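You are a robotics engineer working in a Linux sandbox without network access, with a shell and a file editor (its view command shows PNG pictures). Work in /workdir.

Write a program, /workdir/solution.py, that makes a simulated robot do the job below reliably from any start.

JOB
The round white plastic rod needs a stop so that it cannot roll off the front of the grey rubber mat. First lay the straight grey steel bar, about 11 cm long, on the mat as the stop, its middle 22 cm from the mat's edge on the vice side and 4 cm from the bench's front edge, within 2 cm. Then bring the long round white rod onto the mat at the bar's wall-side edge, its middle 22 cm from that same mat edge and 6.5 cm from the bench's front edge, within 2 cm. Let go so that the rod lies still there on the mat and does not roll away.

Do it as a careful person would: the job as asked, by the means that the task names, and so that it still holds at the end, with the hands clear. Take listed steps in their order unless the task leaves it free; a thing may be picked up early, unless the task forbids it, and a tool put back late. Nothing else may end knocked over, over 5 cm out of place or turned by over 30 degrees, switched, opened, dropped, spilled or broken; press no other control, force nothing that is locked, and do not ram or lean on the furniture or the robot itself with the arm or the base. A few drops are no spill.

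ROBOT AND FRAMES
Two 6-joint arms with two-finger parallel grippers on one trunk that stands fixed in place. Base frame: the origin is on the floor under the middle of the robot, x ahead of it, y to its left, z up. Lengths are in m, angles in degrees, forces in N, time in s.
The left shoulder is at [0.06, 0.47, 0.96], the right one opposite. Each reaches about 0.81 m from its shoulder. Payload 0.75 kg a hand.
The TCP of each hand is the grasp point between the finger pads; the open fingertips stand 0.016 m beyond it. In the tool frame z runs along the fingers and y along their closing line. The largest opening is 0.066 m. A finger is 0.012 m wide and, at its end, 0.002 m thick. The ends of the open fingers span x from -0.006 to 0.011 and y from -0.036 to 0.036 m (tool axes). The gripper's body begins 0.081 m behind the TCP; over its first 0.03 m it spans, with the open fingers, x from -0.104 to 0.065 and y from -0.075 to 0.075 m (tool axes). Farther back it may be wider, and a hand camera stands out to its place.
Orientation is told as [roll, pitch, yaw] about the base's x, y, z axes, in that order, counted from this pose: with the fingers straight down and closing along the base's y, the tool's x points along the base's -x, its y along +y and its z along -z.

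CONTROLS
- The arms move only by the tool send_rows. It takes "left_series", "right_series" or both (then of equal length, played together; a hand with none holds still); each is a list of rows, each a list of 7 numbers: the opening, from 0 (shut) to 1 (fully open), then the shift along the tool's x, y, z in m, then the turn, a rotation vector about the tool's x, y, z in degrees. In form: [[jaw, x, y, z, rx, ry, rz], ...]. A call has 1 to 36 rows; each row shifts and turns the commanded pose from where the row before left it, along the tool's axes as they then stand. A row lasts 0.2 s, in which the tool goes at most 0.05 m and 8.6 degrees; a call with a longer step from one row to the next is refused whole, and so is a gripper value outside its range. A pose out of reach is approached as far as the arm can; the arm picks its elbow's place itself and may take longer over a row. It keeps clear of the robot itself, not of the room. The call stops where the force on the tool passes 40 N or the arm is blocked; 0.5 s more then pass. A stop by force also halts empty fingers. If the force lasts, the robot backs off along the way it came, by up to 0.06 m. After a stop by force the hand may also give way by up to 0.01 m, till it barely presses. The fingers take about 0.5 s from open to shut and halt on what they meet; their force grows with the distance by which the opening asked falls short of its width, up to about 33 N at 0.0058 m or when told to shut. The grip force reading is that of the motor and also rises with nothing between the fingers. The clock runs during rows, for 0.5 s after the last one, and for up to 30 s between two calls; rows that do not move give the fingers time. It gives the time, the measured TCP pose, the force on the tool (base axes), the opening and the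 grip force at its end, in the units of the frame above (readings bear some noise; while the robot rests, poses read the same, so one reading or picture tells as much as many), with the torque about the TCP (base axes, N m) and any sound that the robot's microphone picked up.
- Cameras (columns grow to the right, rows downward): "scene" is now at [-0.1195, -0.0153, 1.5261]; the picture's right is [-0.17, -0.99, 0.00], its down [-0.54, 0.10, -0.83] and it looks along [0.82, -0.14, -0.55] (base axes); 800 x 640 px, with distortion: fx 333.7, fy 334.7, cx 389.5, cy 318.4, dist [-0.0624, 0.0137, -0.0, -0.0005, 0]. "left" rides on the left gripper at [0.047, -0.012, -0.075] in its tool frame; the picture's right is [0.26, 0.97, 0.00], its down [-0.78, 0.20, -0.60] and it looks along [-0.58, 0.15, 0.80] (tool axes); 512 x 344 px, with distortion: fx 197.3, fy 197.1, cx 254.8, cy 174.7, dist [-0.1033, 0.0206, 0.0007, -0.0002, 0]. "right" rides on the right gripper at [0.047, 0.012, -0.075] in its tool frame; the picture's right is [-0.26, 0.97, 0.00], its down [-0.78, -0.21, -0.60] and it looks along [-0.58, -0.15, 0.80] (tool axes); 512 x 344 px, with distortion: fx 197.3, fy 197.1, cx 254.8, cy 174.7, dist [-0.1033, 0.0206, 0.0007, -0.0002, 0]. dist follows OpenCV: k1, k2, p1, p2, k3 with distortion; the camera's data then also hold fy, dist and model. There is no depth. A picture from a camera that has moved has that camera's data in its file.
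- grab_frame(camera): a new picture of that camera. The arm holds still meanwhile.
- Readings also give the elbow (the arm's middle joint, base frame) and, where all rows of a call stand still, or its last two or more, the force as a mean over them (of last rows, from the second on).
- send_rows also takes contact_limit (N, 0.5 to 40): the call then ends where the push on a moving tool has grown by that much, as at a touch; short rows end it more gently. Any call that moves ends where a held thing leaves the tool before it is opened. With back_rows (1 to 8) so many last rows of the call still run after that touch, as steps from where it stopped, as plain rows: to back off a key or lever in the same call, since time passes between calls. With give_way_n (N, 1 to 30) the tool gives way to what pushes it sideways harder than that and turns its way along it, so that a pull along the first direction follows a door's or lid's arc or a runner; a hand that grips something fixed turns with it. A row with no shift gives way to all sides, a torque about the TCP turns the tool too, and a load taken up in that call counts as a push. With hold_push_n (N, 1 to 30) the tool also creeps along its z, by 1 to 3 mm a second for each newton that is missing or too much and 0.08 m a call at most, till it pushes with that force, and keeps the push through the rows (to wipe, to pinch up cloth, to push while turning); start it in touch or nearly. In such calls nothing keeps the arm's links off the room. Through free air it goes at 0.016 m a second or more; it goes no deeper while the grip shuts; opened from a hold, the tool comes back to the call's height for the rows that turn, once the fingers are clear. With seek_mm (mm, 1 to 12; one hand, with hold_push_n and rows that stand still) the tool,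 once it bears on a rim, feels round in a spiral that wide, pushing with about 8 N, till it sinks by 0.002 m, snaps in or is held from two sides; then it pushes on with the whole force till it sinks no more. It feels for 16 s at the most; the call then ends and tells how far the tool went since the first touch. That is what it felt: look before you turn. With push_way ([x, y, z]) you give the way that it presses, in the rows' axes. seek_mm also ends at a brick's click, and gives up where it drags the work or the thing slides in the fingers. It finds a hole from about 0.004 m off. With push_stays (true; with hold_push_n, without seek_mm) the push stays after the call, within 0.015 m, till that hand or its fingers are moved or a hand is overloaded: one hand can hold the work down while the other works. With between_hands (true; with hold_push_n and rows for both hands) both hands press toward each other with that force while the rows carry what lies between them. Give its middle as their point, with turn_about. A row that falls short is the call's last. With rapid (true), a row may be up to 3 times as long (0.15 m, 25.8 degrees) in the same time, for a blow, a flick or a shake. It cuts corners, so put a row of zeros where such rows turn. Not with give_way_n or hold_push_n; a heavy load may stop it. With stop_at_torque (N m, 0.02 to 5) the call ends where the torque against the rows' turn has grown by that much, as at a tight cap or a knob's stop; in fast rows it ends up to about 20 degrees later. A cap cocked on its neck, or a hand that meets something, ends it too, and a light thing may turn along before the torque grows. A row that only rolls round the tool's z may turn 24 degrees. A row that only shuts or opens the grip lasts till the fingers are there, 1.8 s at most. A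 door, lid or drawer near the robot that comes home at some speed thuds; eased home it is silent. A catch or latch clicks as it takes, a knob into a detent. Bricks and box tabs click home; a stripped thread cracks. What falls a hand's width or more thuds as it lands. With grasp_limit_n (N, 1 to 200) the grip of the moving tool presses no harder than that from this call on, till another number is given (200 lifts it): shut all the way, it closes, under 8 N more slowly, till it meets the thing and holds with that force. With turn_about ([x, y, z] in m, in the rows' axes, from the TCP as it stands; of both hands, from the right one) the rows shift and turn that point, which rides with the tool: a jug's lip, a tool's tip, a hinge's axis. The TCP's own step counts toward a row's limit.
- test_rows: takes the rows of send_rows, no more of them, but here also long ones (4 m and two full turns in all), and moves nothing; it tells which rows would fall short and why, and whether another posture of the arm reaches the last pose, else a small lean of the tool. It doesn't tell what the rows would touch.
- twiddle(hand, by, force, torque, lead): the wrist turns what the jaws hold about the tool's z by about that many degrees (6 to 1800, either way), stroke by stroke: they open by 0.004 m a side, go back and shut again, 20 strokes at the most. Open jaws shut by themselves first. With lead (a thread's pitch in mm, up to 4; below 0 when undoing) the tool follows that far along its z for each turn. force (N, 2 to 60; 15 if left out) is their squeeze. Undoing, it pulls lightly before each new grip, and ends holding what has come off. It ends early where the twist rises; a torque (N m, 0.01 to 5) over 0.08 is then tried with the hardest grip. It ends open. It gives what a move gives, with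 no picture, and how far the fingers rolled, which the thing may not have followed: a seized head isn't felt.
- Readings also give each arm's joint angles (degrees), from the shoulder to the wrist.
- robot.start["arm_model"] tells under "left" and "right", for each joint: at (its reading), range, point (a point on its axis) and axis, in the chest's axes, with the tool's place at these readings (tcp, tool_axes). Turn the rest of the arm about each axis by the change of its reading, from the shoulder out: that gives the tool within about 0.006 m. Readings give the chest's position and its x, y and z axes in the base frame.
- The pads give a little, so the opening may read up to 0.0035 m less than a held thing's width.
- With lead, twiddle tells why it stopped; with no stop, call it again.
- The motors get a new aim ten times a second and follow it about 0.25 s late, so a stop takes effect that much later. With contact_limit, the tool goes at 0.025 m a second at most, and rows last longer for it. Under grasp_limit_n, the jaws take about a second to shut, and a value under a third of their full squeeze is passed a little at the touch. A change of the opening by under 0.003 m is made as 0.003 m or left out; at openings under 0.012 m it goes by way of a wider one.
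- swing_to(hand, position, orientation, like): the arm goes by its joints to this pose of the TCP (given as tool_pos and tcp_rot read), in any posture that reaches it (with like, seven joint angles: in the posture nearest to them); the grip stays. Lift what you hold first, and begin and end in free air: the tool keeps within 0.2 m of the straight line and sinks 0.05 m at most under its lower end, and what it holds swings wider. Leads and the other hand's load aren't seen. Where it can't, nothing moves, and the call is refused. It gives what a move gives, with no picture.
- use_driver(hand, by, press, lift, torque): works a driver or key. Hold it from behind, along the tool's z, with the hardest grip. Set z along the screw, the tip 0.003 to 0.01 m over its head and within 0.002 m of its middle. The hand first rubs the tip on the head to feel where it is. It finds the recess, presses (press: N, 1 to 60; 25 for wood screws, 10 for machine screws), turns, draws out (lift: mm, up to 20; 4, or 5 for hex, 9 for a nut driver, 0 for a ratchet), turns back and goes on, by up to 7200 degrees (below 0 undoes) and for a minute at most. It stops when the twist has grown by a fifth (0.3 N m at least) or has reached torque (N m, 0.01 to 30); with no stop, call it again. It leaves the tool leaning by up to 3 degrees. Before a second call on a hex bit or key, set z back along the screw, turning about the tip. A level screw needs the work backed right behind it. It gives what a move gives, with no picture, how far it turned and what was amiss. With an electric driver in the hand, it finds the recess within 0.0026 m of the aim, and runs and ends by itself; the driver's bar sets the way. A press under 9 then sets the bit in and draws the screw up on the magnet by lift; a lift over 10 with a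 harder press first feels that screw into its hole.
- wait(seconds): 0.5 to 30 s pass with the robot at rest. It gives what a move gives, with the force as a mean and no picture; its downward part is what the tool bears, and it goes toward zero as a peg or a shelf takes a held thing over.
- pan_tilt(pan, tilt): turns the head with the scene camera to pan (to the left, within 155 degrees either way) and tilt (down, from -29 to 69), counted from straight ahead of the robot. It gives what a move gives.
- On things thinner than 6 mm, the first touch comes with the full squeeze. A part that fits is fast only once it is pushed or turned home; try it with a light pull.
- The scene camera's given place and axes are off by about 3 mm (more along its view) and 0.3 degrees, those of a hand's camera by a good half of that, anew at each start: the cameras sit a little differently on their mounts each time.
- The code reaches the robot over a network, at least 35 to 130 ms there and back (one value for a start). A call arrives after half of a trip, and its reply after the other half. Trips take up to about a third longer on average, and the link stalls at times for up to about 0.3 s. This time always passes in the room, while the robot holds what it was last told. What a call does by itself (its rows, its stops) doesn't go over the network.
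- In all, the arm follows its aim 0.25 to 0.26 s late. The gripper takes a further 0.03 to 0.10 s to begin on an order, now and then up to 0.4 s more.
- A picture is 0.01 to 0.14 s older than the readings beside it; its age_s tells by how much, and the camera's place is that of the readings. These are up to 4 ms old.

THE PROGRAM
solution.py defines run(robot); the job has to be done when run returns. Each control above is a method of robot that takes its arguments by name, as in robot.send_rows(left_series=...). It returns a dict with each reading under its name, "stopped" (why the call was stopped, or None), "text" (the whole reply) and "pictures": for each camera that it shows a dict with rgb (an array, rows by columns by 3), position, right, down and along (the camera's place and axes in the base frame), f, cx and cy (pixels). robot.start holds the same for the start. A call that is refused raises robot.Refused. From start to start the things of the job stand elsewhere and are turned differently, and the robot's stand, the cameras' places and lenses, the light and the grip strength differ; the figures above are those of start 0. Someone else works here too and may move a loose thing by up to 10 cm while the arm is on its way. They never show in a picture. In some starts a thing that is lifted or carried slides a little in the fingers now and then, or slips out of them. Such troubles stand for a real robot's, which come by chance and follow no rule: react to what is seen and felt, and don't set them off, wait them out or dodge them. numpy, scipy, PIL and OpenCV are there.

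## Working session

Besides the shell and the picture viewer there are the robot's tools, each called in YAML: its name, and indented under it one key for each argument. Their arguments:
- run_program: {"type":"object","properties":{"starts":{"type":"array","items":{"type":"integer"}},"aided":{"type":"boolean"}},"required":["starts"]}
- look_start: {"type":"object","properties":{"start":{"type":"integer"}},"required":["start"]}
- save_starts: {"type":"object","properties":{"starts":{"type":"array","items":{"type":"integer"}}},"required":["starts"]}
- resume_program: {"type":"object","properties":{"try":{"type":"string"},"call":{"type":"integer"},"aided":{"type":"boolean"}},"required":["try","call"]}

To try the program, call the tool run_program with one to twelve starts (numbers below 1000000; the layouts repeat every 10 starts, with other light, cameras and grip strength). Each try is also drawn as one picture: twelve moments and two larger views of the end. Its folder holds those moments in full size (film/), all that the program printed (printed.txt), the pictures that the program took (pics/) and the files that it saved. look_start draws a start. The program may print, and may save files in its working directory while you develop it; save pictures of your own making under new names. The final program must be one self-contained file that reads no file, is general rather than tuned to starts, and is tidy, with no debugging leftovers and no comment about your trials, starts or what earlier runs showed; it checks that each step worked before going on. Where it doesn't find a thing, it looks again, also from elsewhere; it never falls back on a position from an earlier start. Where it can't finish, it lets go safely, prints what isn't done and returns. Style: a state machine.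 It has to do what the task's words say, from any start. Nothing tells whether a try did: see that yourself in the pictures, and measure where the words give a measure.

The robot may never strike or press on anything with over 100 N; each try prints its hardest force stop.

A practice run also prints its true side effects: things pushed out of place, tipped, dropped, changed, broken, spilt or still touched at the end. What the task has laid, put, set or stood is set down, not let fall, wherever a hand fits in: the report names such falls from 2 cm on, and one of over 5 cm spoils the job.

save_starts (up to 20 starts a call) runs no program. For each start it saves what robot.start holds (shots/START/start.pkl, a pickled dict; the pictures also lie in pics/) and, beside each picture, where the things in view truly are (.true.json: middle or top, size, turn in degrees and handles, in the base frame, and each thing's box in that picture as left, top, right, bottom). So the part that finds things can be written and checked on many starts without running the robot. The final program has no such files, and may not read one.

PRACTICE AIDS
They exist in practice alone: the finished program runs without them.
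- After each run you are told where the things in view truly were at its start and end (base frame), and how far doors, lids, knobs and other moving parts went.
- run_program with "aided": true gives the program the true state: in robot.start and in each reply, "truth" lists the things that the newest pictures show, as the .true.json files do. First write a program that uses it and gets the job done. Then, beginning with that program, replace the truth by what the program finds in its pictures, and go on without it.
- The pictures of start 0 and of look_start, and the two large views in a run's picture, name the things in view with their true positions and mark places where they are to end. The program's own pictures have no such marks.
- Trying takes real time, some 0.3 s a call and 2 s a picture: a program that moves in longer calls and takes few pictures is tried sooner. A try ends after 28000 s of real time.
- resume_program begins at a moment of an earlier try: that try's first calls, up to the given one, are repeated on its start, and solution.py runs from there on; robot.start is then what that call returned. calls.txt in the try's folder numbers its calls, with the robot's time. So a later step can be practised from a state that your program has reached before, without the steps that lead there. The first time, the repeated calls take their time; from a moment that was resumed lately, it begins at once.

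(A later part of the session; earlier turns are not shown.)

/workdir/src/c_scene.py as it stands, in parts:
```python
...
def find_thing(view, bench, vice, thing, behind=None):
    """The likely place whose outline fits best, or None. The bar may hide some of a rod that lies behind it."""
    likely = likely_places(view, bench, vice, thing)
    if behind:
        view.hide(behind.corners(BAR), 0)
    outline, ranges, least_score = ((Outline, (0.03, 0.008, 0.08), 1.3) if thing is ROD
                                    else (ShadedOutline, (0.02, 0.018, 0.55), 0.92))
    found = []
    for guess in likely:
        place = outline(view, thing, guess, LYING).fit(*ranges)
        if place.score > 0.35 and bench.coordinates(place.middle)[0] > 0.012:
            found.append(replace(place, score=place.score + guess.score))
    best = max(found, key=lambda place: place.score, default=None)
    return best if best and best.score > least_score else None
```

View /workdir/pics/a.png

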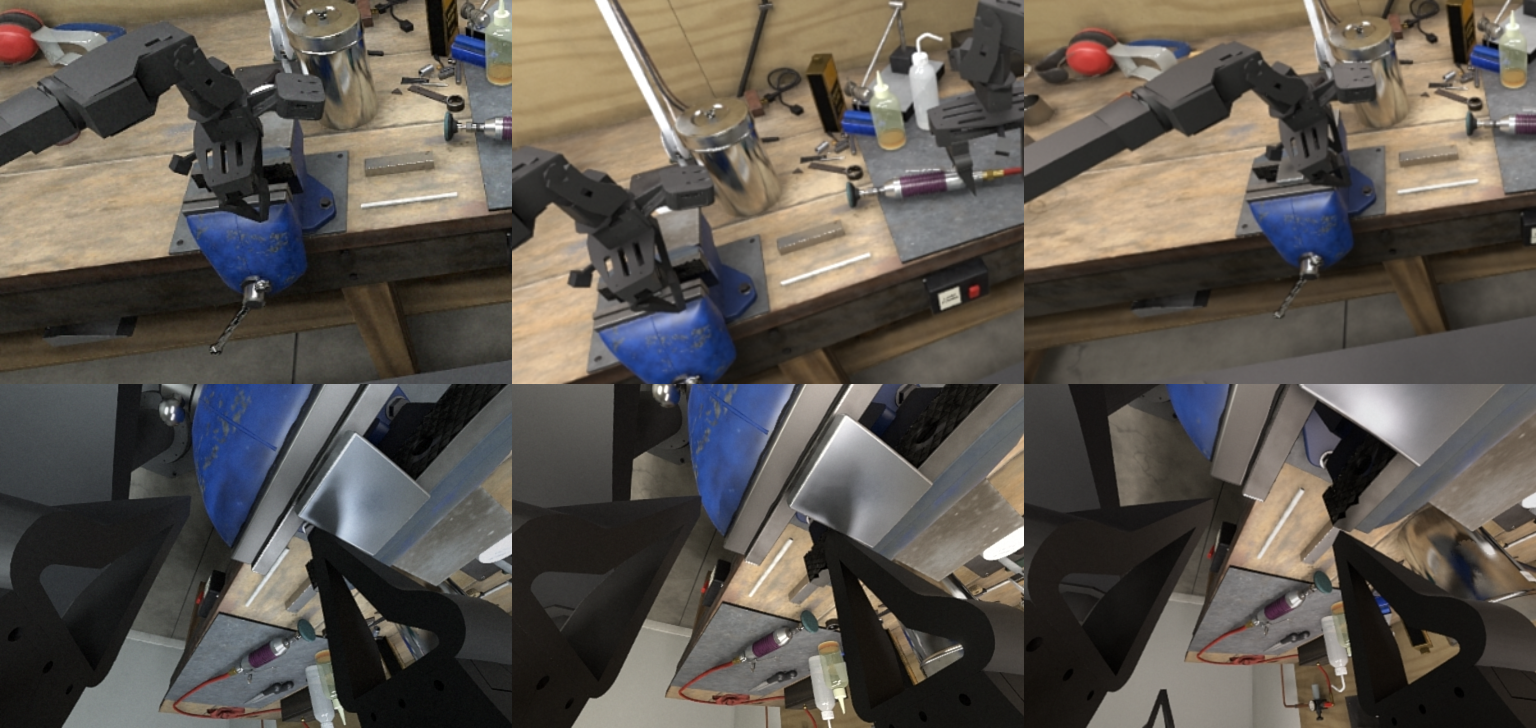

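```bash
cd /workdir && python dev/rep.py runs/032_start149 m 50 66 | cut -c1-130; python dev/rep.py runs/032_start149 m 88 104 | cut -c1-130; sleep 420; cat dev/gain8.txt
```

```text
50     r STEP [ 94.2  93.4  19.0] err [ -0.9   0.8   0.3   0.4   0.1  -0.2] w41.4 Fz 5.6 
51     r STEP [ 94.2  93.5  19.0] err [ -0.9   0.9   3.3   0.4   0.1  -0.2] w41.4 Fz 11.2 
52     r STEP [ 94.4  93.4  18.9] err [ -0.7   0.8   6.2   0.8   0.2  -0.2] w41.4 Fz 12.9 
54 CARRY
55     r free [ 91.9  91.6  27.5] err [ -1.9  -2.3 -18.8  -1.4   0.9   0.3] w24.6 Fz -18.3 
56     r free [ 91.9  91.7  28.3] err [ -1.9  -2.2 -18.0  -1.3   0.8   0.4] w24.6 Fz -1.4 
56   >> CARRY: the right arm was stopped: stopped in row 2 (right hand): the force on the tool passed its limit at 40 N (the readi
56 RECOVER
57     r STEP [ 91.5  90.9  26.0] err [ -0.4  -0.8   0.7  -0.3  -0.0   0.1] w24.6 Fz 1.3 
58     r STEP [ 91.3  90.6  22.9] err [ -0.6  -1.1   0.6  -0.2  -0.1   0.0] w24.6 Fz 1.1 
59     r STEP [ 91.0  90.4  22.4] err [ -0.9  -1.3   3.1  -0.3   0.1   0.2] w24.6 Fz -1.1 
60     r STEP [ 91.8  90.9  20.6] err [ -0.1  -0.8   4.3   0.0  -0.3   0.0] w24.6 Fz 1.3 
61     r STEP [ 92.3  91.5  20.2] err [  0.4  -0.2   6.9   0.2  -0.5   0.2] w24.6 Fz 2.6 
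64     r free [ 94.0  93.2  62.6] err [  1.1   1.2   7.0   0.1  -0.2   0.2] w36.8 Fz -5.2 
64 STOW
65     r free [ 33.1  36.7 236.0] err [ -0.1  -0.8   6.0   0.5  -0.5  -0.2] w36.8 Fz -6.5 
66     r free [-118.0 -389.4 260.6] err [  2.0   0.7   0.5   0.3  -0.0   0.0] w65.8 Fz 7.4 
calls 319 time 473.1
89 CARRY
90     r free [ 89.8  91.5  30.4] err [ -1.0  -1.5 -15.3  -1.1   0.6   0.1] w24.6 Fz -19.4 
91     r free [ 90.1  92.8  35.9] err [ -0.7  -0.2  -9.8  -0.9   0.6   0.2] w24.6 Fz -15.4 
92     r free [ 90.0  92.6  35.2] err [ -0.8  -0.4 -10.5  -0.9   0.6   0.5] w24.6 Fz -3.1 
92   >> CARRY: the right arm was stopped: stopped in row 2 (right hand): the force on the tool passed its limit at 40 N (the readi
92 RECOVER
93     r STEP [ 90.3  92.6  34.9] err [  0.3   0.0   2.7   0.0  -0.2   0.1] w24.6 Fz 0.9 
94     r STEP [ 90.4  92.6  33.7] err [  0.4   0.0   4.5   0.0  -0.4   0.1] w24.6 Fz 2.3 
95     r STEP [ 90.3  92.6  31.6] err [  0.3   0.0   5.4   0.1  -0.4   0.1] w24.6 Fz 1.9 
96     r STEP [ 90.5  92.8  29.1] err [  0.5   0.2   5.9   0.1  -0.4   0.2] w24.6 Fz 2.3 
97     r STEP [ 90.5  92.8  25.7] err [  0.5   0.2   5.5   0.1  -0.3   0.2] w24.6 Fz 1.6 
98     r STEP [ 90.7  92.8  23.6] err [  0.7   0.2   6.4   0.3  -0.5   0.3] w24.6 Fz 2.0 
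99     r STEP [ 91.5  92.9  20.0] err [  1.5   0.3   5.8   0.1  -0.4   0.0] w24.6 Fz 2.5 
100     r STEP [ 92.0  94.0  19.4] err [  2.0   1.4   8.2   0.7  -0.7  -0.1] w24.6 Fz 3.6 
103     r free [ 93.3  95.8  69.5] err [  0.2   0.6  10.8   0.7  -0.9   0.1] w36.8 Fz -9.3 
103 STOW
104     r free [ 37.9  46.1 239.1] err [ -2.1  -1.3   9.1   0.5  -0.6   0.1] w36.8 Fz -7.5 
calls 319 time 473.1
None 40 {} {'bar': array([1.13, 1.19, 1.37]), 'rod': array([1.55, 1.62, 1.71])}
(203, 172, 161) 40 {} {'bar': array([1.21, 1.25, 1.41]), 'rod': array([1.43, 1.63, 1.71])}
(215, 184, 170) 40 {} {'bar': array([1.17, 1.25, 1.39]), 'rod': array([1.49, 1.6 , 1.69])}
(175, 178, 190) 40 {'b0': [88], 'b': [88], 'rod': [21, 23, 31, 33, 35, 39, 41, 49, 54, 80, 84, 86, 99, 101, 114, 116, 129, 136, 139]} {'bar': array([1.11, 1.18, 1.36]), 'rod': array([1.31, 1.35, 1.47])}
```

```bash
cd /workdir && sleep 480; cat dev/gain8.txt; pgrep -f t_gain | wc -l
```

```text
None 40 {} {'bar': array([1.13, 1.19, 1.37]), 'rod': array([1.55, 1.62, 1.71])}
(203, 172, 161) 40 {} {'bar': array([1.21, 1.25, 1.41]), 'rod': array([1.43, 1.63, 1.71])}
(215, 184, 170) 40 {} {'bar': array([1.17, 1.25, 1.39]), 'rod': array([1.49, 1.6 , 1.69])}
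(175, 178, 190) 40 {'b0': [88], 'b': [88], 'rod': [21, 23, 31, 33, 35, 39, 41, 49, 54, 80, 84, 86, 99, 101, 114, 116, 129, 136, 139]} {'bar': array([1.11, 1.18, 1.36]), 'rod': array([1.31, 1.35, 1.47])}
(150, 175, 198) 40 {'b0': [88], 'b': [88], 'rod': [21, 23, 25, 29, 31, 33, 35, 37, 39, 41, 43, 45, 47, 49, 54, 58, 69, 80, 82, 84, 86, 91, 93, 95, 97, 99, 101, 103, 105, 110, 112, 114, 116, 129, 136, 139]} {'bar': array([1.  , 1.11, 1.28]), 'rod': array([1.38, 1.41, 1.53])}
(85, 76, 70) 40 {'b0': [88], 'b': [88]} {'bar': array([1.19, 1.25, 1.43]), 'rod': array([1.39, 1.53, 1.69])}
(70, 84, 98) 40 {'b0': [88], 'b': [88]} {'bar': array([1.1 , 1.17, 1.35]), 'rod': array([1.46, 1.59, 1.73])}
(200, 195, 200) 40 {'rod': [21, 23, 25, 29, 31, 33, 35, 37, 39, 41, 43, 45, 47, 49, 54, 58, 69, 80, 82, 84, 86, 88, 91, 93, 95, 97, 99, 101, 103, 105, 110, 112, 114, 116, 129, 136, 139]} {'bar': array([1.1 , 1.15, 1.3 ]), 'rod': array([1.38, 1.39, 1.42])}
0
```

```bash
cd /workdir && sed -i 's/(0.02, 0.018, 0.55), 0.92))/(0.02, 0.018, 0.55), 1.0))/' src/c_scene.py && grep -n '0.55), 1.0' src/c_scene.py && python dev/build.py && rm -rf dev/src_ctx8c && cp -r src dev/src_ctx8c
```

```text
243:                                    else (ShadedOutline, (0.02, 0.018, 0.55), 1.0))
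1555 lines
```

resume_program:
  try: "032_start134"
  call: 44

```text
start 134: the program ran to its end; ended at 455 s after 246 calls; force stops 0; side effects: none; picture: runs/033_start134/film.png
truly, at the start (base frame, m): tarnished steel bar middle [0.526, 0.238, 0.889], turned -90.0 degrees; rubber bench mat top [0.475, -0.16, 0.888], turned -90.0 degrees; long white rod middle [0.433, 0.232, 0.884], turned -90.0 degrees; throttle safety catch middle [0.543, -0.037, 0.948], turned to -0.0 degrees (shut 0.0, open 65.0); air hose coupler middle [0.53, -0.097, 0.908], turned -12.0 degrees; coupler locking sleeve middle [0.534, -0.076, 0.908], slid to -0.0 (shut 0.0, open 0.005); throttle lever middle [0.551, 0.001, 0.942], turned to -0.0 degrees (shut 0.0, open 10.0); lamp power switch middle [0.379, 0.0, 0.767], turned to 14.0 degrees (shut -14.0, open 14.0); vice tommy bar middle [0.271, 0.48, 0.882], slid to -0.0 (shut 0.0, open 0.132); air die grinder middle [0.552, 0.007, 0.912], turned -12.0 degrees; aluminium workpiece middle [0.38, 0.435, 1.023], turned -90.0 degrees; vice handle middle [0.274, 0.438, 0.933], turned to -39.4 degrees (shut 0.0, open 360.0); vice jaw middle [0.368, 0.438, 0.955], slid to -0.0004 (shut -0.036, open 0.07); grinder spindle middle [0.581, 0.136, 0.909], turned to 0.0 degrees (shut 0.0, open 360.0); fine buffing disc middle [0.585, 0.157, 0.909], turned -12.0 degrees; rubber bench mat middle [0.631, -0.244, 0.884], turned -91.0 degrees
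truly, at the end (base frame, m): tarnished steel bar middle [0.443, -0.101, 0.897], turned -91.0 degrees; rubber bench mat top [0.475, -0.16, 0.888], turned -90.0 degrees; long white rod middle [0.463, -0.102, 0.892], turned -93.0 degrees; aluminium workpiece middle [0.38, 0.435, 1.023], turned -90.0 degrees; vice jaw middle [0.368, 0.438, 0.955], slid to -0.0004 (shut -0.036, open 0.07); vice handle middle [0.274, 0.438, 0.933], turned to -39.4 degrees (shut 0.0, open 360.0); vice tommy bar middle [0.271, 0.48, 0.882], slid to -0.0 (shut 0.0, open 0.132); rag can lid middle [0.7, 0.34, 1.064], turned -90.0 degrees
truly, parts that move: throttle safety catch turns from 0 (shut) to 65 (open) degrees: -0 at the start, -0 to -0 on the way, -0 at the end; coupler locking sleeve slides from 0 (shut) to 5 (open) mm: -0 at the start, -0 to -0 on the way, -0 at the end; throttle lever turns from 0 (shut) to 10 (open) degrees: -0 at the start, -0 to -0 on the way, -0 at the end; lamp power switch turns from -14 (shut) to 14 (open) degrees: 14 at the start, 14 to 14 on the way, 14 at the end; vice tommy bar slides from 0 (shut) to 132 (open) mm: -0 at the start, -0 to -0 on the way, -0 at the end; vice handle turns from 0 (shut) to 360 (open) degrees: -39.4 at the start, -39.4 to -39.4 on the way, -39.4 at the end; vice jaw slides from -36 (shut) to 70 (open) mm: -0.4 at the start, -0.4 to -0.4 on the way, -0.4 at the end; grinder spindle turns from 0 (shut) to 360 (open) degrees: 0 at the start, 0 to 0 on the way, 0 at the end
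Done: the bar lies on the mat as the stop, and the rod lies still at its wall side.
```

run_program:
  starts: [140,141,142,143,144,145,146,147,148,159]

```text
start 140: the program ran to its end; ended at 298 s after 182 calls; force stops 0; side effects: none; picture: runs/034_start140/film.png
truly, at the start (base frame, m): tarnished steel bar middle [0.451, 0.075, 0.889], turned -90.0 degrees; rubber bench mat top [0.425, -0.31, 0.888], turned -90.0 degrees; long white rod middle [0.376, 0.1, 0.884], turned -90.0 degrees; throttle safety catch middle [0.493, -0.187, 0.948], turned to -0.0 degrees (shut 0.0, open 65.0); throttle lever middle [0.501, -0.149, 0.942], turned to -0.0 degrees (shut 0.0, open 10.0); coupler locking sleeve middle [0.484, -0.226, 0.908], slid to -0.0 (shut 0.0, open 0.005); air hose coupler middle [0.48, -0.247, 0.908], turned -12.0 degrees; air die grinder middle [0.502, -0.143, 0.912], turned -12.0 degrees; lamp power switch middle [0.329, -0.15, 0.767], turned to 14.0 degrees (shut -14.0, open 14.0); medium buffing disc middle [0.672, 0.715, 0.885], turned -90.0 degrees; grinder spindle middle [0.531, -0.014, 0.909], turned to 0.0 degrees (shut 0.0, open 360.0); fine buffing disc middle [0.535, 0.007, 0.909], turned -12.0 degrees; aluminium workpiece middle [0.33, 0.285, 1.023], turned -90.0 degrees; fine buffing disc middle [0.722, 0.675, 0.885], turned -90.0 degrees; vice jaw middle [0.318, 0.288, 0.955], slid to -0.0004 (shut -0.036, open 0.07); coarse buffing disc middle [0.695, 0.825, 0.885], turned -90.0 degrees
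truly, at the end (base frame, m): tarnished steel bar middle [0.393, -0.258, 0.897], turned -88.0 degrees; rubber bench mat top [0.425, -0.31, 0.888], turned -90.0 degrees; long white rod middle [0.41, -0.249, 0.892], turned -88.0 degrees; aluminium workpiece middle [0.33, 0.285, 1.023], turned -90.0 degrees; vice jaw middle [0.318, 0.288, 0.955], slid to -0.0004 (shut -0.036, open 0.07); vice handle middle [0.224, 0.288, 0.933], turned to -39.4 degrees (shut 0.0, open 360.0); vice tommy bar middle [0.221, 0.33, 0.882], slid to -0.0 (shut 0.0, open 0.132); air hose coupler middle [0.48, -0.247, 0.908], turned -12.0 degrees; coupler locking sleeve middle [0.484, -0.226, 0.908], slid to -0.0 (shut 0.0, open 0.005); rubber bench mat middle [0.581, -0.394, 0.884], turned -91.0 degrees; throttle safety catch middle [0.493, -0.187, 0.948], turned to -0.0 degrees (shut 0.0, open 65.0); chalk jar lid middle [0.643, 0.321, 0.933], turned -90.0 degrees; throttle lever middle [0.501, -0.149, 0.942], turned to -0.0 degrees (shut 0.0, open 10.0)
truly, parts that move: throttle safety catch turns from 0 (shut) to 65 (open) degrees: -0 at the start, -0 to -0 on the way, -0 at the end; throttle lever turns from 0 (shut) to 10 (open) degrees: -0 at the start, -0 to -0 on the way, -0 at the end; coupler locking sleeve slides from 0 (shut) to 5 (open) mm: -0 at the start, -0 to -0 on the way, -0 at the end; lamp power switch turns from -14 (shut) to 14 (open) degrees: 14 at the start, 14 to 14 on the way, 14 at the end; grinder spindle turns from 0 (shut) to 360 (open) degrees: 0 at the start, 0 to 0 on the way, 0 at the end; vice jaw slides from -36 (shut) to 70 (open) mm: -0.4 at the start, -0.4 to -0.4 on the way, -0.4 at the end; vice handle turns from 0 (shut) to 360 (open) degrees: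 -39.4 at the start, -39.4 to -39.4 on the way, -39.4 at the end; vice tommy bar slides from 0 (shut) to 132 (open) mm: -0 at the start, -0 to -0 on the way, -0 at the end
CARRY: the right arm was stopped: stopped in row 6 (right hand): the held thing left the tool; the commanded pose is now the measured one
Done: the bar lies on the mat as the stop, and the rod lies still at its wall side.

start 141: the program ran to its end; ended at 178 s after 125 calls; force stops 0; side effects: none; picture: runs/034_start141/film.png
truly, at the start (base frame, m): tarnished steel bar middle [0.423, 0.394, 0.889], turned -90.0 degrees; rubber bench mat top [0.375, 0.04, 0.888], turned -90.0 degrees; long white rod middle [0.323, 0.42, 0.884], turned -90.0 degrees; air hose coupler middle [0.43, 0.103, 0.908], turned -12.0 degrees; coupler locking sleeve middle [0.434, 0.124, 0.908], slid to -0.0 (shut 0.0, open 0.005); throttle safety catch middle [0.443, 0.163, 0.948], turned to -0.0 degrees (shut 0.0, open 65.0); aluminium workpiece middle [0.28, 0.635, 1.023], turned -90.0 degrees; throttle lever middle [0.451, 0.201, 0.942], turned to -0.0 degrees (shut 0.0, open 10.0); rag can lid middle [0.6, 0.539, 1.064], turned -90.0 degrees; fine buffing disc middle [0.485, 0.357, 0.909], turned -12.0 degrees; rubber bench mat middle [0.53, -0.045, 0.884], turned -91.0 degrees; grinder spindle middle [0.481, 0.336, 0.909], turned to 0.0 degrees (shut 0.0, open 360.0); vice jaw middle [0.269, 0.638, 0.955], slid to -0.0004 (shut -0.036, open 0.07); air die grinder middle [0.452, 0.206, 0.912], turned -12.0 degrees; stainless rag can middle [0.6, 0.539, 0.971], turned -90.0 degrees; lamp power switch middle [0.279, 0.2, 0.767], turned to 14.0 degrees (shut -14.0, open 14.0)
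truly, at the end (base frame, m): tarnished steel bar middle [0.342, 0.098, 0.897], turned -90.0 degrees; rubber bench mat top [0.375, 0.04, 0.888], turned -90.0 degrees; long white rod middle [0.36, 0.1, 0.892], turned -91.0 degrees; aluminium workpiece middle [0.28, 0.635, 1.023], turned -90.0 degrees; vice jaw middle [0.269, 0.638, 0.955], slid to -0.0004 (shut -0.036, open 0.07); vice handle middle [0.174, 0.638, 0.933], turned to -39.4 degrees (shut 0.0, open 360.0); fine buffing disc middle [0.485, 0.357, 0.909], turned -12.0 degrees; grinder spindle middle [0.481, 0.336, 0.909], turned to 0.0 degrees (shut 0.0, open 360.0); rag can lid middle [0.6, 0.539, 1.064], turned -90.0 degrees; vice tommy bar middle [0.172, 0.68, 0.882], slid to -0.0 (shut 0.0, open 0.132); stainless rag can middle [0.6, 0.539, 0.971], turned -90.0 degrees; throttle lever middle [0.451, 0.201, 0.942], turned to -0.0 degrees (shut 0.0, open 10.0); air die grinder middle [0.452, 0.206, 0.912], turned -12.0 degrees; air hose middle [0.586, -0.411, 0.905]; throttle safety catch middle [0.443, 0.163, 0.948], turned to -0.0 degrees (shut 0.0, open 65.0); steel bushing middle [0.575, 0.338, 0.888], turned -90.0 degrees
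truly, parts that move: coupler locking sleeve slides from 0 (shut) to 5 (open) mm: -0 at the start, -0 to -0 on the way, -0 at the end; throttle safety catch turns from 0 (shut) to 65 (open) degrees: -0 at the start, -0 to -0 on the way, -0 at the end; throttle lever turns from 0 (shut) to 10 (open) degrees: -0 at the start, -0 to -0 on the way, -0 at the end; grinder spindle turns from 0 (shut) to 360 (open) degrees: 0 at the start, 0 to 0 on the way, 0 at the end; vice jaw slides from -36 (shut) to 70 (open) mm: -0.4 at the start, -0.4 to -0.4 on the way, -0.4 at the end; lamp power switch turns from -14 (shut) to 14 (open) degrees: 14 at the start, 14 to 14 on the way, 14 at the end; vice handle turns from 0 (shut) to 360 (open) degrees: -39.4 at the start, -39.4 to -39.4 on the way, -39.4 at the end; vice tommy bar slides from 0 (shut) to 132 (open) mm: -0 at the start, -0 to -0 on the way, -0 at the end
Done: the bar lies on the mat as the stop, and the rod lies still at its wall side.

start 142: the program ran to its end; ended at 201 s after 135 calls; force stops 0; side effects: none; picture: runs/034_start142/film.png
truly, at the start (base frame, m): tarnished steel bar middle [0.46, 0.351, 0.889], turned -90.0 degrees; rubber bench mat top [0.425, -0.01, 0.888], turned -90.0 degrees; long white rod middle [0.386, 0.403, 0.884], turned -90.0 degrees; air hose middle [0.636, -0.461, 0.905]; aluminium workpiece middle [0.33, 0.585, 1.023], turned -90.0 degrees; red shop rag middle [0.667, -0.575, 0.891], its own corners [[0.568, -0.574, 0.882], [0.614, -0.6, 0.881], [0.766, -0.657, 0.883], [0.724, -0.462, 0.881]], 52% lying open; vice jaw middle [0.318, 0.588, 0.955], slid to -0.0004 (shut -0.036, open 0.07); vice handle middle [0.224, 0.588, 0.933], turned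 to -39.4 degrees (shut 0.0, open 360.0); throttle lever middle [0.501, 0.151, 0.942], turned to -0.0 degrees (shut 0.0, open 10.0); grinder spindle middle [0.531, 0.286, 0.909], turned to 0.0 degrees (shut 0.0, open 360.0); fine buffing disc middle [0.535, 0.307, 0.909], turned -12.0 degrees; air die grinder middle [0.502, 0.157, 0.912], turned -12.0 degrees; vice tommy bar middle [0.221, 0.63, 0.882], slid to -0.0 (shut 0.0, open 0.132); coupler locking sleeve middle [0.484, 0.074, 0.908], slid to -0.0 (shut 0.0, open 0.005); rag can lid middle [0.65, 0.49, 1.064], turned -90.0 degrees; rubber bench mat middle [0.581, -0.094, 0.884], turned -91.0 degrees
truly, at the end (base frame, m): tarnished steel bar middle [0.394, 0.049, 0.897], turned -89.0 degrees; rubber bench mat top [0.425, -0.01, 0.888], turned -90.0 degrees; long white rod middle [0.419, 0.046, 0.892], turned -89.0 degrees; aluminium workpiece middle [0.33, 0.585, 1.023], turned -90.0 degrees; vice jaw middle [0.318, 0.588, 0.955], slid to -0.0004 (shut -0.036, open 0.07); vice handle middle [0.224, 0.588, 0.933], turned to -39.4 degrees (shut 0.0, open 360.0); vice tommy bar middle [0.221, 0.63, 0.882], slid to -0.0 (shut 0.0, open 0.132); rag can lid middle [0.65, 0.49, 1.064], turned -90.0 degrees; fine buffing disc middle [0.535, 0.307, 0.909], turned -12.0 degrees; grinder spindle middle [0.531, 0.286, 0.909], turned to 0.0 degrees (shut 0.0, open 360.0); stainless rag can middle [0.65, 0.49, 0.971], turned -90.0 degrees; air hose middle [0.636, -0.461, 0.905]; throttle lever middle [0.501, 0.151, 0.942], turned to -0.0 degrees (shut 0.0, open 10.0); air die grinder middle [0.502, 0.157, 0.912], turned -12.0 degrees; chalk jar lid middle [0.643, 0.621, 0.933], turned -90.0 degrees
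truly, parts that move: vice jaw slides from -36 (shut) to 70 (open) mm: -0.4 at the start, -0.4 to -0.4 on the way, -0.4 at the end; vice handle turns from 0 (shut) to 360 (open) degrees: -39.4 at the start, -39.4 to -39.4 on the way, -39.4 at the end; throttle lever turns from 0 (shut) to 10 (open) degrees: -0 at the start, -0 to -0 on the way, -0 at the end; grinder spindle turns from 0 (shut) to 360 (open) degrees: 0 at the start, 0 to 0 on the way, 0 at the end; vice tommy bar slides from 0 (shut) to 132 (open) mm: -0 at the start, -0 to -0 on the way, -0 at the end; coupler locking sleeve slides from 0 (shut) to 5 (open) mm: -0 at the start, -0 to -0 on the way, -0 at the end; throttle safety catch turns from 0 (shut) to 65 (open) degrees: -0 at the start, -0 to -0 on the way, -0 at the end; lamp power switch turns from -14 (shut) to 14 (open) degrees: 14 at the start, 14 to 14 on the way, 14 at the end
APPROACH: the hand's camera does not find the steel bar where it was
Done: the bar lies on the mat as the stop, and the rod lies still at its wall side.

start 143: the program ran to its end; ended at 355 s after 244 calls; force stops 0; side effects: none; picture: runs/034_start143/film.png
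truly, at the start (base frame, m): tarnished steel bar middle [0.402, 0.396, 0.889], turned -90.0 degrees; rubber bench mat top [0.375, 0.04, 0.888], turned -90.0 degrees; long white rod middle [0.319, 0.405, 0.884], turned -90.0 degrees; air hose middle [0.586, -0.411, 0.905]; aluminium workpiece middle [0.28, 0.635, 1.023], turned -90.0 degrees; red shop rag middle [0.617, -0.525, 0.891], its own corners [[0.518, -0.524, 0.882], [0.564, -0.55, 0.881], [0.716, -0.607, 0.883], [0.674, -0.412, 0.881]], 52% lying open; vice jaw middle [0.268, 0.638, 0.955], slid to -0.0004 (shut -0.036, open 0.07); fine buffing disc middle [0.485, 0.357, 0.909], turned -12.0 degrees; grinder spindle middle [0.481, 0.336, 0.909], turned to 0.0 degrees (shut 0.0, open 360.0); throttle lever middle [0.451, 0.201, 0.942], turned to -0.0 degrees (shut 0.0, open 10.0); vice handle middle [0.174, 0.638, 0.933], turned to -39.4 degrees (shut 0.0, open 360.0); air die grinder middle [0.452, 0.207, 0.912], turned -12.0 degrees; rag can lid middle [0.599, 0.54, 1.064], turned -90.0 degrees; steel bushing middle [0.575, 0.338, 0.888], turned -90.0 degrees; coupler locking sleeve middle [0.434, 0.124, 0.908], slid to -0.0 (shut 0.0, open 0.005); stainless rag can middle [0.599, 0.54, 0.971], turned -90.0 degrees
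truly, at the end (base frame, m): tarnished steel bar middle [0.345, 0.097, 0.897], turned -88.0 degrees; rubber bench mat top [0.375, 0.04, 0.888], turned -90.0 degrees; long white rod middle [0.367, 0.097, 0.892], turned -87.0 degrees; aluminium workpiece middle [0.28, 0.635, 1.023], turned -90.0 degrees; vice jaw middle [0.268, 0.638, 0.955], slid to -0.0004 (shut -0.036, open 0.07); vice handle middle [0.174, 0.638, 0.933], turned to -39.4 degrees (shut 0.0, open 360.0); fine buffing disc middle [0.485, 0.357, 0.909], turned -12.0 degrees; grinder spindle middle [0.481, 0.336, 0.909], turned to 0.0 degrees (shut 0.0, open 360.0); rag can lid middle [0.599, 0.54, 1.064], turned -90.0 degrees; vice tommy bar middle [0.171, 0.68, 0.882], slid to -0.0 (shut 0.0, open 0.132); throttle lever middle [0.451, 0.201, 0.942], turned to -0.0 degrees (shut 0.0, open 10.0); stainless rag can middle [0.599, 0.54, 0.971], turned -90.0 degrees; air die grinder middle [0.452, 0.207, 0.912], turned -12.0 degrees; air hose middle [0.586, -0.411, 0.905]; throttle safety catch middle [0.443, 0.163, 0.948], turned to -0.0 degrees (shut 0.0, open 65.0); steel bushing middle [0.575, 0.338, 0.888], turned -90.0 degrees
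truly, parts that move: vice jaw slides from -36 (shut) to 70 (open) mm: -0.4 at the start, -0.4 to -0.4 on the way, -0.4 at the end; grinder spindle turns from 0 (shut) to 360 (open) degrees: 0 at the start, 0 to 0 on the way, 0 at the end; throttle lever turns from 0 (shut) to 10 (open) degrees: -0 at the start, -0 to -0 on the way, -0 at the end; vice handle turns from 0 (shut) to 360 (open) degrees: -39.4 at the start, -39.4 to -39.4 on the way, -39.4 at the end; coupler locking sleeve slides from 0 (shut) to 5 (open) mm: -0 at the start, -0 to -0 on the way, -0 at the end; vice tommy bar slides from 0 (shut) to 132 (open) mm: -0 at the start, -0 to -0 on the way, -0 at the end; throttle safety catch turns from 0 (shut) to 65 (open) degrees: -0 at the start, -0 to -0 on the way, -0 at the end; lamp power switch turns from -14 (shut) to 14 (open) degrees: 14 at the start, 14 to 14 on the way, 14 at the end
CARRY: the left arm was stopped: stopped in row 6 (left hand): the held thing left the tool; the commanded pose is now the measured one
CARRY: the left arm was stopped: stopped in row 7 (left hand): the held thing left the tool; the commanded pose is now the measured one
CARRY: the left arm was stopped: stopped in row 5 (left hand): the held thing left the tool; the commanded pose is now the measured one
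Done: the bar lies on the mat as the stop, and the rod lies still at its wall side.

start 144: the program ran to its end; ended at 406 s after 257 calls; force stops 0; side effects: none; picture: runs/034_start144/film.png
truly, at the start (base frame, m): tarnished steel bar middle [0.526, 0.238, 0.889], turned -90.0 degrees; rubber bench mat top [0.475, -0.16, 0.888], turned -90.0 degrees; long white rod middle [0.433, 0.232, 0.884], turned -90.0 degrees; aluminium workpiece middle [0.38, 0.435, 1.023], turned -90.0 degrees; vice jaw middle [0.369, 0.437, 0.955], slid to -0.0004 (shut -0.036, open 0.07); vice handle middle [0.274, 0.438, 0.933], turned to -39.4 degrees (shut 0.0, open 360.0); fine buffing disc middle [0.585, 0.157, 0.909], turned -12.0 degrees; grinder spindle middle [0.581, 0.136, 0.909], turned to 0.0 degrees (shut 0.0, open 360.0); rag can lid middle [0.7, 0.339, 1.064], turned -90.0 degrees; vice tommy bar middle [0.272, 0.48, 0.882], slid to -0.0 (shut 0.0, open 0.132); stainless rag can middle [0.7, 0.339, 0.971], turned -90.0 degrees; throttle safety catch middle [0.543, -0.037, 0.948], turned to -0.0 degrees (shut 0.0, open 65.0); air hose coupler middle [0.53, -0.097, 0.908], turned -12.0 degrees; coupler locking sleeve middle [0.534, -0.076, 0.908], slid to -0.0 (shut 0.0, open 0.005); throttle lever middle [0.551, 0.001, 0.942], turned to -0.0 degrees (shut 0.0, open 10.0); air die grinder middle [0.552, 0.006, 0.912], turned -12.0 degrees
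truly, at the end (base frame, m): tarnished steel bar middle [0.441, -0.099, 0.897], turned -90.0 degrees; rubber bench mat top [0.475, -0.16, 0.888], turned -90.0 degrees; long white rod middle [0.463, -0.1, 0.892], turned -91.0 degrees; aluminium workpiece middle [0.38, 0.435, 1.023], turned -90.0 degrees; vice jaw middle [0.369, 0.437, 0.955], slid to -0.0004 (shut -0.036, open 0.07); vice handle middle [0.274, 0.438, 0.933], turned to -39.4 degrees (shut 0.0, open 360.0); vice tommy bar middle [0.272, 0.48, 0.882], slid to -0.0 (shut 0.0, open 0.132); rag can lid middle [0.7, 0.339, 1.064], turned -90.0 degrees
truly, parts that move: vice jaw slides from -36 (shut) to 70 (open) mm: -0.4 at the start, -0.4 to -0.4 on the way, -0.4 at the end; vice handle turns from 0 (shut) to 360 (open) degrees: -39.4 at the start, -39.4 to -39.4 on the way, -39.4 at the end; grinder spindle turns from 0 (shut) to 360 (open) degrees: 0 at the start, 0 to 0 on the way, 0 at the end; vice tommy bar slides from 0 (shut) to 132 (open) mm: -0 at the start, -0 to -0 on the way, -0 at the end; throttle safety catch turns from 0 (shut) to 65 (open) degrees: -0 at the start, -0 to -0 on the way, -0 at the end; coupler locking sleeve slides from 0 (shut) to 5 (open) mm: -0 at the start, -0 to -0 on the way, -0 at the end; throttle lever turns from 0 (shut) to 10 (open) degrees: -0 at the start, -0 to -0 on the way, -0 at the end; lamp power switch turns from -14 (shut) to 14 (open) degrees: 14 at the start, 14 to 14 on the way, 14 at the end
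APPROACH: the hand's camera does not find the steel bar where it was
Done: the bar lies on the mat as the stop, and the rod lies still at its wall side.

start 145: the program ran to its end; ended at 201 s after 135 calls; force stops 0; side effects: none; picture: runs/034_start145/film.png
truly, at the start (base frame, m): tarnished steel bar middle [0.48, 0.384, 0.889], turned -90.0 degrees; rubber bench mat top [0.425, -0.01, 0.888], turned -90.0 degrees; long white rod middle [0.369, 0.405, 0.884], turned -90.0 degrees; aluminium workpiece middle [0.33, 0.585, 1.023], turned -90.0 degrees; vice jaw middle [0.318, 0.588, 0.955], slid to -0.0004 (shut -0.036, open 0.07); vice handle middle [0.224, 0.588, 0.933], turned to -39.4 degrees (shut 0.0, open 360.0); air hose middle [0.636, -0.461, 0.905]; fine buffing disc middle [0.535, 0.307, 0.909], turned -12.0 degrees; grinder spindle middle [0.531, 0.286, 0.909], turned to 0.0 degrees (shut 0.0, open 360.0); vice tommy bar middle [0.221, 0.63, 0.882], slid to -0.0 (shut 0.0, open 0.132); red shop rag middle [0.667, -0.575, 0.891], its own corners [[0.568, -0.574, 0.882], [0.614, -0.6, 0.881], [0.766, -0.657, 0.883], [0.724, -0.462, 0.881]], 52% lying open; throttle lever middle [0.501, 0.151, 0.942], turned to -0.0 degrees (shut 0.0, open 10.0); air die grinder middle [0.502, 0.157, 0.912], turned -12.0 degrees; rag can lid middle [0.65, 0.49, 1.064], turned -90.0 degrees; stainless rag can middle [0.65, 0.49, 0.971], turned -90.0 degrees; steel bushing middle [0.625, 0.288, 0.888], turned -90.0 degrees
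truly, at the end (base frame, m): tarnished steel bar middle [0.393, 0.046, 0.897], turned -89.0 degrees; rubber bench mat top [0.425, -0.01, 0.888], turned -90.0 degrees; long white rod middle [0.415, 0.049, 0.892], turned -90.0 degrees; aluminium workpiece middle [0.33, 0.585, 1.023], turned -90.0 degrees; vice jaw middle [0.318, 0.588, 0.955], slid to -0.0004 (shut -0.036, open 0.07); vice handle middle [0.224, 0.588, 0.933], turned to -39.4 degrees (shut 0.0, open 360.0); vice tommy bar middle [0.221, 0.63, 0.882], slid to -0.0 (shut 0.0, open 0.132); rag can lid middle [0.65, 0.49, 1.064], turned -90.0 degrees; fine buffing disc middle [0.535, 0.307, 0.909], turned -12.0 degrees; grinder spindle middle [0.531, 0.286, 0.909], turned to 0.0 degrees (shut 0.0, open 360.0); stainless rag can middle [0.65, 0.49, 0.971], turned -90.0 degrees; air hose middle [0.636, -0.461, 0.905]; throttle lever middle [0.501, 0.151, 0.942], turned to -0.0 degrees (shut 0.0, open 10.0); chalk jar lid middle [0.643, 0.621, 0.933], turned -90.0 degrees; air die grinder middle [0.502, 0.157, 0.912], turned -12.0 degrees
truly, parts that move: vice jaw slides from -36 (shut) to 70 (open) mm: -0.4 at the start, -0.4 to -0.4 on the way, -0.4 at the end; vice handle turns from 0 (shut) to 360 (open) degrees: -39.4 at the start, -39.4 to -39.4 on the way, -39.4 at the end; grinder spindle turns from 0 (shut) to 360 (open) degrees: 0 at the start, 0 to 0 on the way, 0 at the end; vice tommy bar slides from 0 (shut) to 132 (open) mm: -0 at the start, -0 to -0 on the way, -0 at the end; throttle lever turns from 0 (shut) to 10 (open) degrees: -0 at the start, -0 to -0 on the way, -0 at the end; throttle safety catch turns from 0 (shut) to 65 (open) degrees: -0 at the start, -0 to -0 on the way, -0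 at the end; lamp power switch turns from -14 (shut) to 14 (open) degrees: 14 at the start, 14 to 14 on the way, 14 at the end; coupler locking sleeve slides from 0 (shut) to 5 (open) mm: -0 at the start, -0 to -0 on the way, -0 at the end
APPROACH: the hand's camera does not find the steel bar where it was
Done: the bar lies on the mat as the stop, and the rod lies still at its wall side.

start 146: the program ran to its end; ended at 311 s after 205 calls; force stops 0; side effects: none; picture: runs/034_start146/film.png
truly, at the start (base frame, m): tarnished steel bar middle [0.51, 0.093, 0.889], turned -90.0 degrees; rubber bench mat top [0.475, -0.26, 0.888], turned -90.0 degrees; long white rod middle [0.445, 0.113, 0.884], turned -90.0 degrees; aluminium workpiece middle [0.38, 0.335, 1.023], turned -90.0 degrees; vice jaw middle [0.368, 0.338, 0.955], slid to -0.0004 (shut -0.036, open 0.07); vice handle middle [0.274, 0.338, 0.933], turned to -39.4 degrees (shut 0.0, open 360.0); vice tommy bar middle [0.271, 0.38, 0.882], slid to -0.0 (shut 0.0, open 0.132); throttle safety catch middle [0.543, -0.137, 0.948], turned to -0.0 degrees (shut 0.0, open 65.0); air hose coupler middle [0.53, -0.197, 0.908], turned -12.0 degrees; coupler locking sleeve middle [0.534, -0.176, 0.908], slid to -0.0 (shut 0.0, open 0.005); throttle lever middle [0.551, -0.099, 0.942], turned to -0.0 degrees (shut 0.0, open 10.0); air die grinder middle [0.552, -0.093, 0.912], turned -12.0 degrees; lamp power switch middle [0.379, -0.1, 0.767], turned to 14.0 degrees (shut -14.0, open 14.0); fine buffing disc middle [0.585, 0.057, 0.909], turned -12.0 degrees; rag can lid middle [0.7, 0.24, 1.064], turned -90.0 degrees; grinder spindle middle [0.581, 0.036, 0.909], turned to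 0.0 degrees (shut 0.0, open 360.0)
truly, at the end (base frame, m): tarnished steel bar middle [0.447, -0.206, 0.897], turned -91.0 degrees; rubber bench mat top [0.475, -0.26, 0.888], turned -90.0 degrees; long white rod middle [0.469, -0.206, 0.892], turned -91.0 degrees; aluminium workpiece middle [0.38, 0.335, 1.023], turned -90.0 degrees; vice jaw middle [0.368, 0.338, 0.955], slid to -0.0004 (shut -0.036, open 0.07); vice handle middle [0.274, 0.338, 0.933], turned to -39.4 degrees (shut 0.0, open 360.0); vice tommy bar middle [0.271, 0.38, 0.882], slid to -0.0 (shut 0.0, open 0.132); air hose coupler middle [0.53, -0.197, 0.908], turned -12.0 degrees
truly, parts that move: vice jaw slides from -36 (shut) to 70 (open) mm: -0.4 at the start, -0.4 to -0.4 on the way, -0.4 at the end; vice handle turns from 0 (shut) to 360 (open) degrees: -39.4 at the start, -39.4 to -39.4 on the way, -39.4 at the end; vice tommy bar slides from 0 (shut) to 132 (open) mm: -0 at the start, -0 to -0 on the way, -0 at the end; throttle safety catch turns from 0 (shut) to 65 (open) degrees: -0 at the start, -0 to -0 on the way, -0 at the end; coupler locking sleeve slides from 0 (shut) to 5 (open) mm: -0 at the start, -0 to -0 on the way, -0 at the end; throttle lever turns from 0 (shut) to 10 (open) degrees: -0 at the start, -0 to -0 on the way, -0 at the end; lamp power switch turns from -14 (shut) to 14 (open) degrees: 14 at the start, 14 to 14 on the way, 14 at the end; grinder spindle turns from 0 (shut) to 360 (open) degrees: 0 at the start, 0 to 0 on the way, 0 at the end
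Done: the bar lies on the mat as the stop, and the rod lies still at its wall side.

start 147: the program ran to its end; ended at 191 s after 127 calls; force stops 0; side effects: none; picture: runs/034_start147/film.png
truly, at the start (base frame, m): tarnished steel bar middle [0.351, 0.471, 0.889], turned -90.0 degrees; rubber bench mat top [0.325, 0.04, 0.888], turned -90.0 degrees; long white rod middle [0.281, 0.452, 0.884], turned -90.0 degrees; air hose middle [0.536, -0.411, 0.905]; fine buffing disc middle [0.435, 0.357, 0.909], turned -12.0 degrees; red shop rag middle [0.567, -0.525, 0.891], its own corners [[0.468, -0.524, 0.882], [0.514, -0.55, 0.881], [0.666, -0.607, 0.883], [0.624, -0.412, 0.881]], 52% lying open; grinder spindle middle [0.431, 0.336, 0.909], turned to 0.0 degrees (shut 0.0, open 360.0); aluminium workpiece middle [0.23, 0.635, 1.023], turned -90.0 degrees; rag can lid middle [0.549, 0.54, 1.064], turned -90.0 degrees; throttle lever middle [0.401, 0.201, 0.942], turned to -0.0 degrees (shut 0.0, open 10.0); vice jaw middle [0.218, 0.638, 0.955], slid to -0.0004 (shut -0.036, open 0.07); air die grinder middle [0.402, 0.207, 0.912], turned -12.0 degrees; stainless rag can middle [0.549, 0.54, 0.971], turned -90.0 degrees; throttle safety catch middle [0.393, 0.163, 0.948], turned to -0.0 degrees (shut 0.0, open 65.0); steel bushing middle [0.525, 0.338, 0.888], turned -90.0 degrees; drilled steel strap middle [0.571, 0.383, 0.881], turned -129.0 degrees
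truly, at the end (base frame, m): tarnished steel bar middle [0.288, 0.099, 0.897], turned -90.0 degrees; rubber bench mat top [0.325, 0.04, 0.888], turned -90.0 degrees; long white rod middle [0.312, 0.097, 0.892], turned -89.0 degrees; aluminium workpiece middle [0.23, 0.635, 1.023], turned -90.0 degrees; vice jaw middle [0.218, 0.638, 0.955], slid to -0.0004 (shut -0.036, open 0.07); rag can lid middle [0.549, 0.54, 1.064], turned -90.0 degrees; fine buffing disc middle [0.435, 0.357, 0.909], turned -12.0 degrees; grinder spindle middle [0.431, 0.336, 0.909], turned to 0.0 degrees (shut 0.0, open 360.0); vice handle middle [0.124, 0.638, 0.933], turned to -39.4 degrees (shut 0.0, open 360.0); stainless rag can middle [0.549, 0.54, 0.971], turned -90.0 degrees; air hose middle [0.536, -0.411, 0.905]; throttle lever middle [0.401, 0.201, 0.942], turned to -0.0 degrees (shut 0.0, open 10.0); air die grinder middle [0.402, 0.207, 0.912], turned -12.0 degrees; vice tommy bar middle [0.121, 0.68, 0.882], slid to -0.0 (shut 0.0, open 0.132); steel bushing middle [0.525, 0.338, 0.888], turned -90.0 degrees; throttle safety catch middle [0.393, 0.163, 0.948], turned to -0.0 degrees (shut 0.0, open 65.0)
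truly, parts that move: grinder spindle turns from 0 (shut) to 360 (open) degrees: 0 at the start, 0 to 0 on the way, 0 at the end; throttle lever turns from 0 (shut) to 10 (open) degrees: -0 at the start, -0 to -0 on the way, -0 at the end; vice jaw slides from -36 (shut) to 70 (open) mm: -0.4 at the start, -0.4 to -0.4 on the way, -0.4 at the end; throttle safety catch turns from 0 (shut) to 65 (open) degrees: -0 at the start, -0 to -0 on the way, -0 at the end; vice handle turns from 0 (shut) to 360 (open) degrees: -39.4 at the start, -39.4 to -39.4 on the way, -39.4 at the end; vice tommy bar slides from 0 (shut) to 132 (open) mm: -0 at the start, -0 to -0 on the way, -0 at the end; coupler locking sleeve slides from 0 (shut) to 5 (open) mm: -0 at the start, -0 to -0 on the way, -0 at the end; lamp power switch turns from -14 (shut) to 14 (open) degrees: 14 at the start, 14 to 14 on the way, 14 at the end
Done: the bar lies on the mat as the stop, and the rod lies still at its wall side.

start 148: the program ran to its end; ended at 473 s after 281 calls; force stops 0; side effects: none; picture: runs/034_start148/film.png
truly, at the start (base frame, m): tarnished steel bar middle [0.45, 0.152, 0.889], turned -90.0 degrees; rubber bench mat top [0.475, -0.26, 0.888], turned -90.0 degrees; long white rod middle [0.42, 0.109, 0.884], turned -90.0 degrees; aluminium workpiece middle [0.38, 0.335, 1.023], turned -90.0 degrees; vice jaw middle [0.368, 0.338, 0.955], slid to -0.0004 (shut -0.036, open 0.07); vice handle middle [0.274, 0.338, 0.933], turned to -39.4 degrees (shut 0.0, open 360.0); throttle safety catch middle [0.543, -0.137, 0.948], turned to -0.0 degrees (shut 0.0, open 65.0); air hose coupler middle [0.53, -0.197, 0.908], turned -12.0 degrees; vice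 tommy bar middle [0.271, 0.38, 0.882], slid to -0.0 (shut 0.0, open 0.132); coupler locking sleeve middle [0.534, -0.176, 0.908], slid to -0.0 (shut 0.0, open 0.005); throttle lever middle [0.551, -0.099, 0.942], turned to -0.0 degrees (shut 0.0, open 10.0); fine buffing disc middle [0.585, 0.057, 0.909], turned -12.0 degrees; grinder spindle middle [0.581, 0.036, 0.909], turned to 0.0 degrees (shut 0.0, open 360.0); air die grinder middle [0.552, -0.093, 0.912], turned -12.0 degrees; lamp power switch middle [0.379, -0.1, 0.767], turned to 14.0 degrees (shut -14.0, open 14.0); rag can lid middle [0.7, 0.24, 1.064], turned -90.0 degrees
truly, at the end (base frame, m): tarnished steel bar middle [0.445, -0.203, 0.897], turned -90.0 degrees; rubber bench mat top [0.475, -0.26, 0.888], turned -90.0 degrees; long white rod middle [0.469, -0.198, 0.892], turned -92.0 degrees; aluminium workpiece middle [0.38, 0.335, 1.023], turned -90.0 degrees; vice jaw middle [0.368, 0.338, 0.955], slid to -0.0004 (shut -0.036, open 0.07); vice handle middle [0.274, 0.338, 0.933], turned to -39.4 degrees (shut 0.0, open 360.0); vice tommy bar middle [0.271, 0.38, 0.882], slid to -0.0 (shut 0.0, open 0.132); air hose coupler middle [0.53, -0.197, 0.908], turned -12.0 degrees
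truly, parts that move: vice jaw slides from -36 (shut) to 70 (open) mm: -0.4 at the start, -0.4 to -0.4 on the way, -0.4 at the end; vice handle turns from 0 (shut) to 360 (open) degrees: -39.4 at the start, -39.4 to -39.4 on the way, -39.4 at the end; throttle safety catch turns from 0 (shut) to 65 (open) degrees: -0 at the start, -0 to -0 on the way, -0 at the end; vice tommy bar slides from 0 (shut) to 132 (open) mm: -0 at the start, -0 to -0 on the way, -0 at the end; coupler locking sleeve slides from 0 (shut) to 5 (open) mm: -0 at the start, -0 to -0 on the way, -0 at the end; throttle lever turns from 0 (shut) to 10 (open) degrees: -0 at the start, -0 to -0 on the way, -0 at the end; grinder spindle turns from 0 (shut) to 360 (open) degrees: 0 at the start, 0 to 0 on the way, 0 at the end; lamp power switch turns from -14 (shut) to 14 (open) degrees: 14 at the start, 14 to 14 on the way, 14 at the end
GRASP: the steel bar is not in the fingers
GRASP: the steel bar is not in the fingers
APPROACH: the hand's camera does not find the steel bar where it was
Done: the bar lies on the mat as the stop, and the rod lies still at its wall side.

start 159: the program ran to its end; ended at 253 s after 170 calls; force stops 0; side effects: none; picture: runs/034_start159/film.png
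truly, at the start (base frame, m): tarnished steel bar middle [0.528, 0.048, 0.889], turned -90.0 degrees; rubber bench mat top [0.475, -0.36, 0.888], turned -90.0 degrees; long white rod middle [0.447, 0.036, 0.884], turned -90.0 degrees; aluminium workpiece middle [0.38, 0.237, 1.024], turned -91.0 degrees; vice jaw middle [0.368, 0.237, 0.955], slid to -0.0004 (shut -0.036, open 0.07); vice handle middle [0.274, 0.238, 0.933], turned to -35.7 degrees (shut 0.0, open 360.0); vice tommy bar middle [0.271, 0.276, 0.879], slid to -0.0 (shut 0.0, open 0.132); throttle safety catch middle [0.543, -0.237, 0.948], turned to -0.0 degrees (shut 0.0, open 65.0); throttle lever middle [0.551, -0.199, 0.942], turned to -0.0 degrees (shut 0.0, open 10.0); air hose coupler middle [0.53, -0.297, 0.908], turned -12.0 degrees; coupler locking sleeve middle [0.534, -0.276, 0.908], slid to -0.0 (shut 0.0, open 0.005); air die grinder middle [0.552, -0.194, 0.912], turned -12.0 degrees; lamp power switch middle [0.379, -0.2, 0.767], turned to 14.0 degrees (shut -14.0, open 14.0); rag can lid middle [0.7, 0.139, 1.064], turned -90.0 degrees; grinder spindle middle [0.581, -0.064, 0.909], turned to 0.0 degrees (shut 0.0, open 360.0); fine buffing disc middle [0.585, -0.043, 0.909], turned -12.0 degrees
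truly, at the end (base frame, m): tarnished steel bar middle [0.447, -0.301, 0.897], turned -90.0 degrees; rubber bench mat top [0.475, -0.36, 0.888], turned -90.0 degrees; long white rod middle [0.472, -0.302, 0.892], turned -91.0 degrees; aluminium workpiece middle [0.38, 0.237, 1.024], turned -91.0 degrees; vice jaw middle [0.368, 0.237, 0.955], slid to -0.0004 (shut -0.036, open 0.07); vice handle middle [0.274, 0.238, 0.933], turned to -35.5 degrees (shut 0.0, open 360.0); vice tommy bar middle [0.271, 0.276, 0.879], slid to -0.0 (shut 0.0, open 0.132); air hose coupler middle [0.53, -0.297, 0.908], turned -12.0 degrees; coupler locking sleeve middle [0.534, -0.276, 0.908], slid to -0.0 (shut 0.0, open 0.005); throttle safety catch middle [0.543, -0.237, 0.948], turned to -0.0 degrees (shut 0.0, open 65.0); throttle lever middle [0.551, -0.199, 0.942], turned to -0.0 degrees (shut 0.0, open 10.0); rubber bench mat middle [0.63, -0.445, 0.884], turned -91.0 degrees
truly, parts that move: vice jaw slides from -36 (shut) to 70 (open) mm: -0.4 at the start, -0.4 to -0.4 on the way, -0.4 at the end; vice handle turns from 0 (shut) to 360 (open) degrees: -35.7 at the start, -35.7 to -35.5 on the way, -35.5 at the end; vice tommy bar slides from 0 (shut) to 132 (open) mm: -0 at the start, -0 to -0 on the way, -0 at the end; throttle safety catch turns from 0 (shut) to 65 (open) degrees: -0 at the start, -0 to -0 on the way, -0 at the end; throttle lever turns from 0 (shut) to 10 (open) degrees: -0 at the start, -0 to -0 on the way, -0 at the end; coupler locking sleeve slides from 0 (shut) to 5 (open) mm: -0 at the start, -0 to -0 on the way, -0 at the end; lamp power switch turns from -14 (shut) to 14 (open) degrees: 14 at the start, 14 to 14 on the way, 14 at the end;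 grinder spindle turns from 0 (shut) to 360 (open) degrees: 0 at the start, 0 to 0 on the way, 0 at the end
Done: the bar lies on the mat as the stop, and the rod lies still at its wall side.
```

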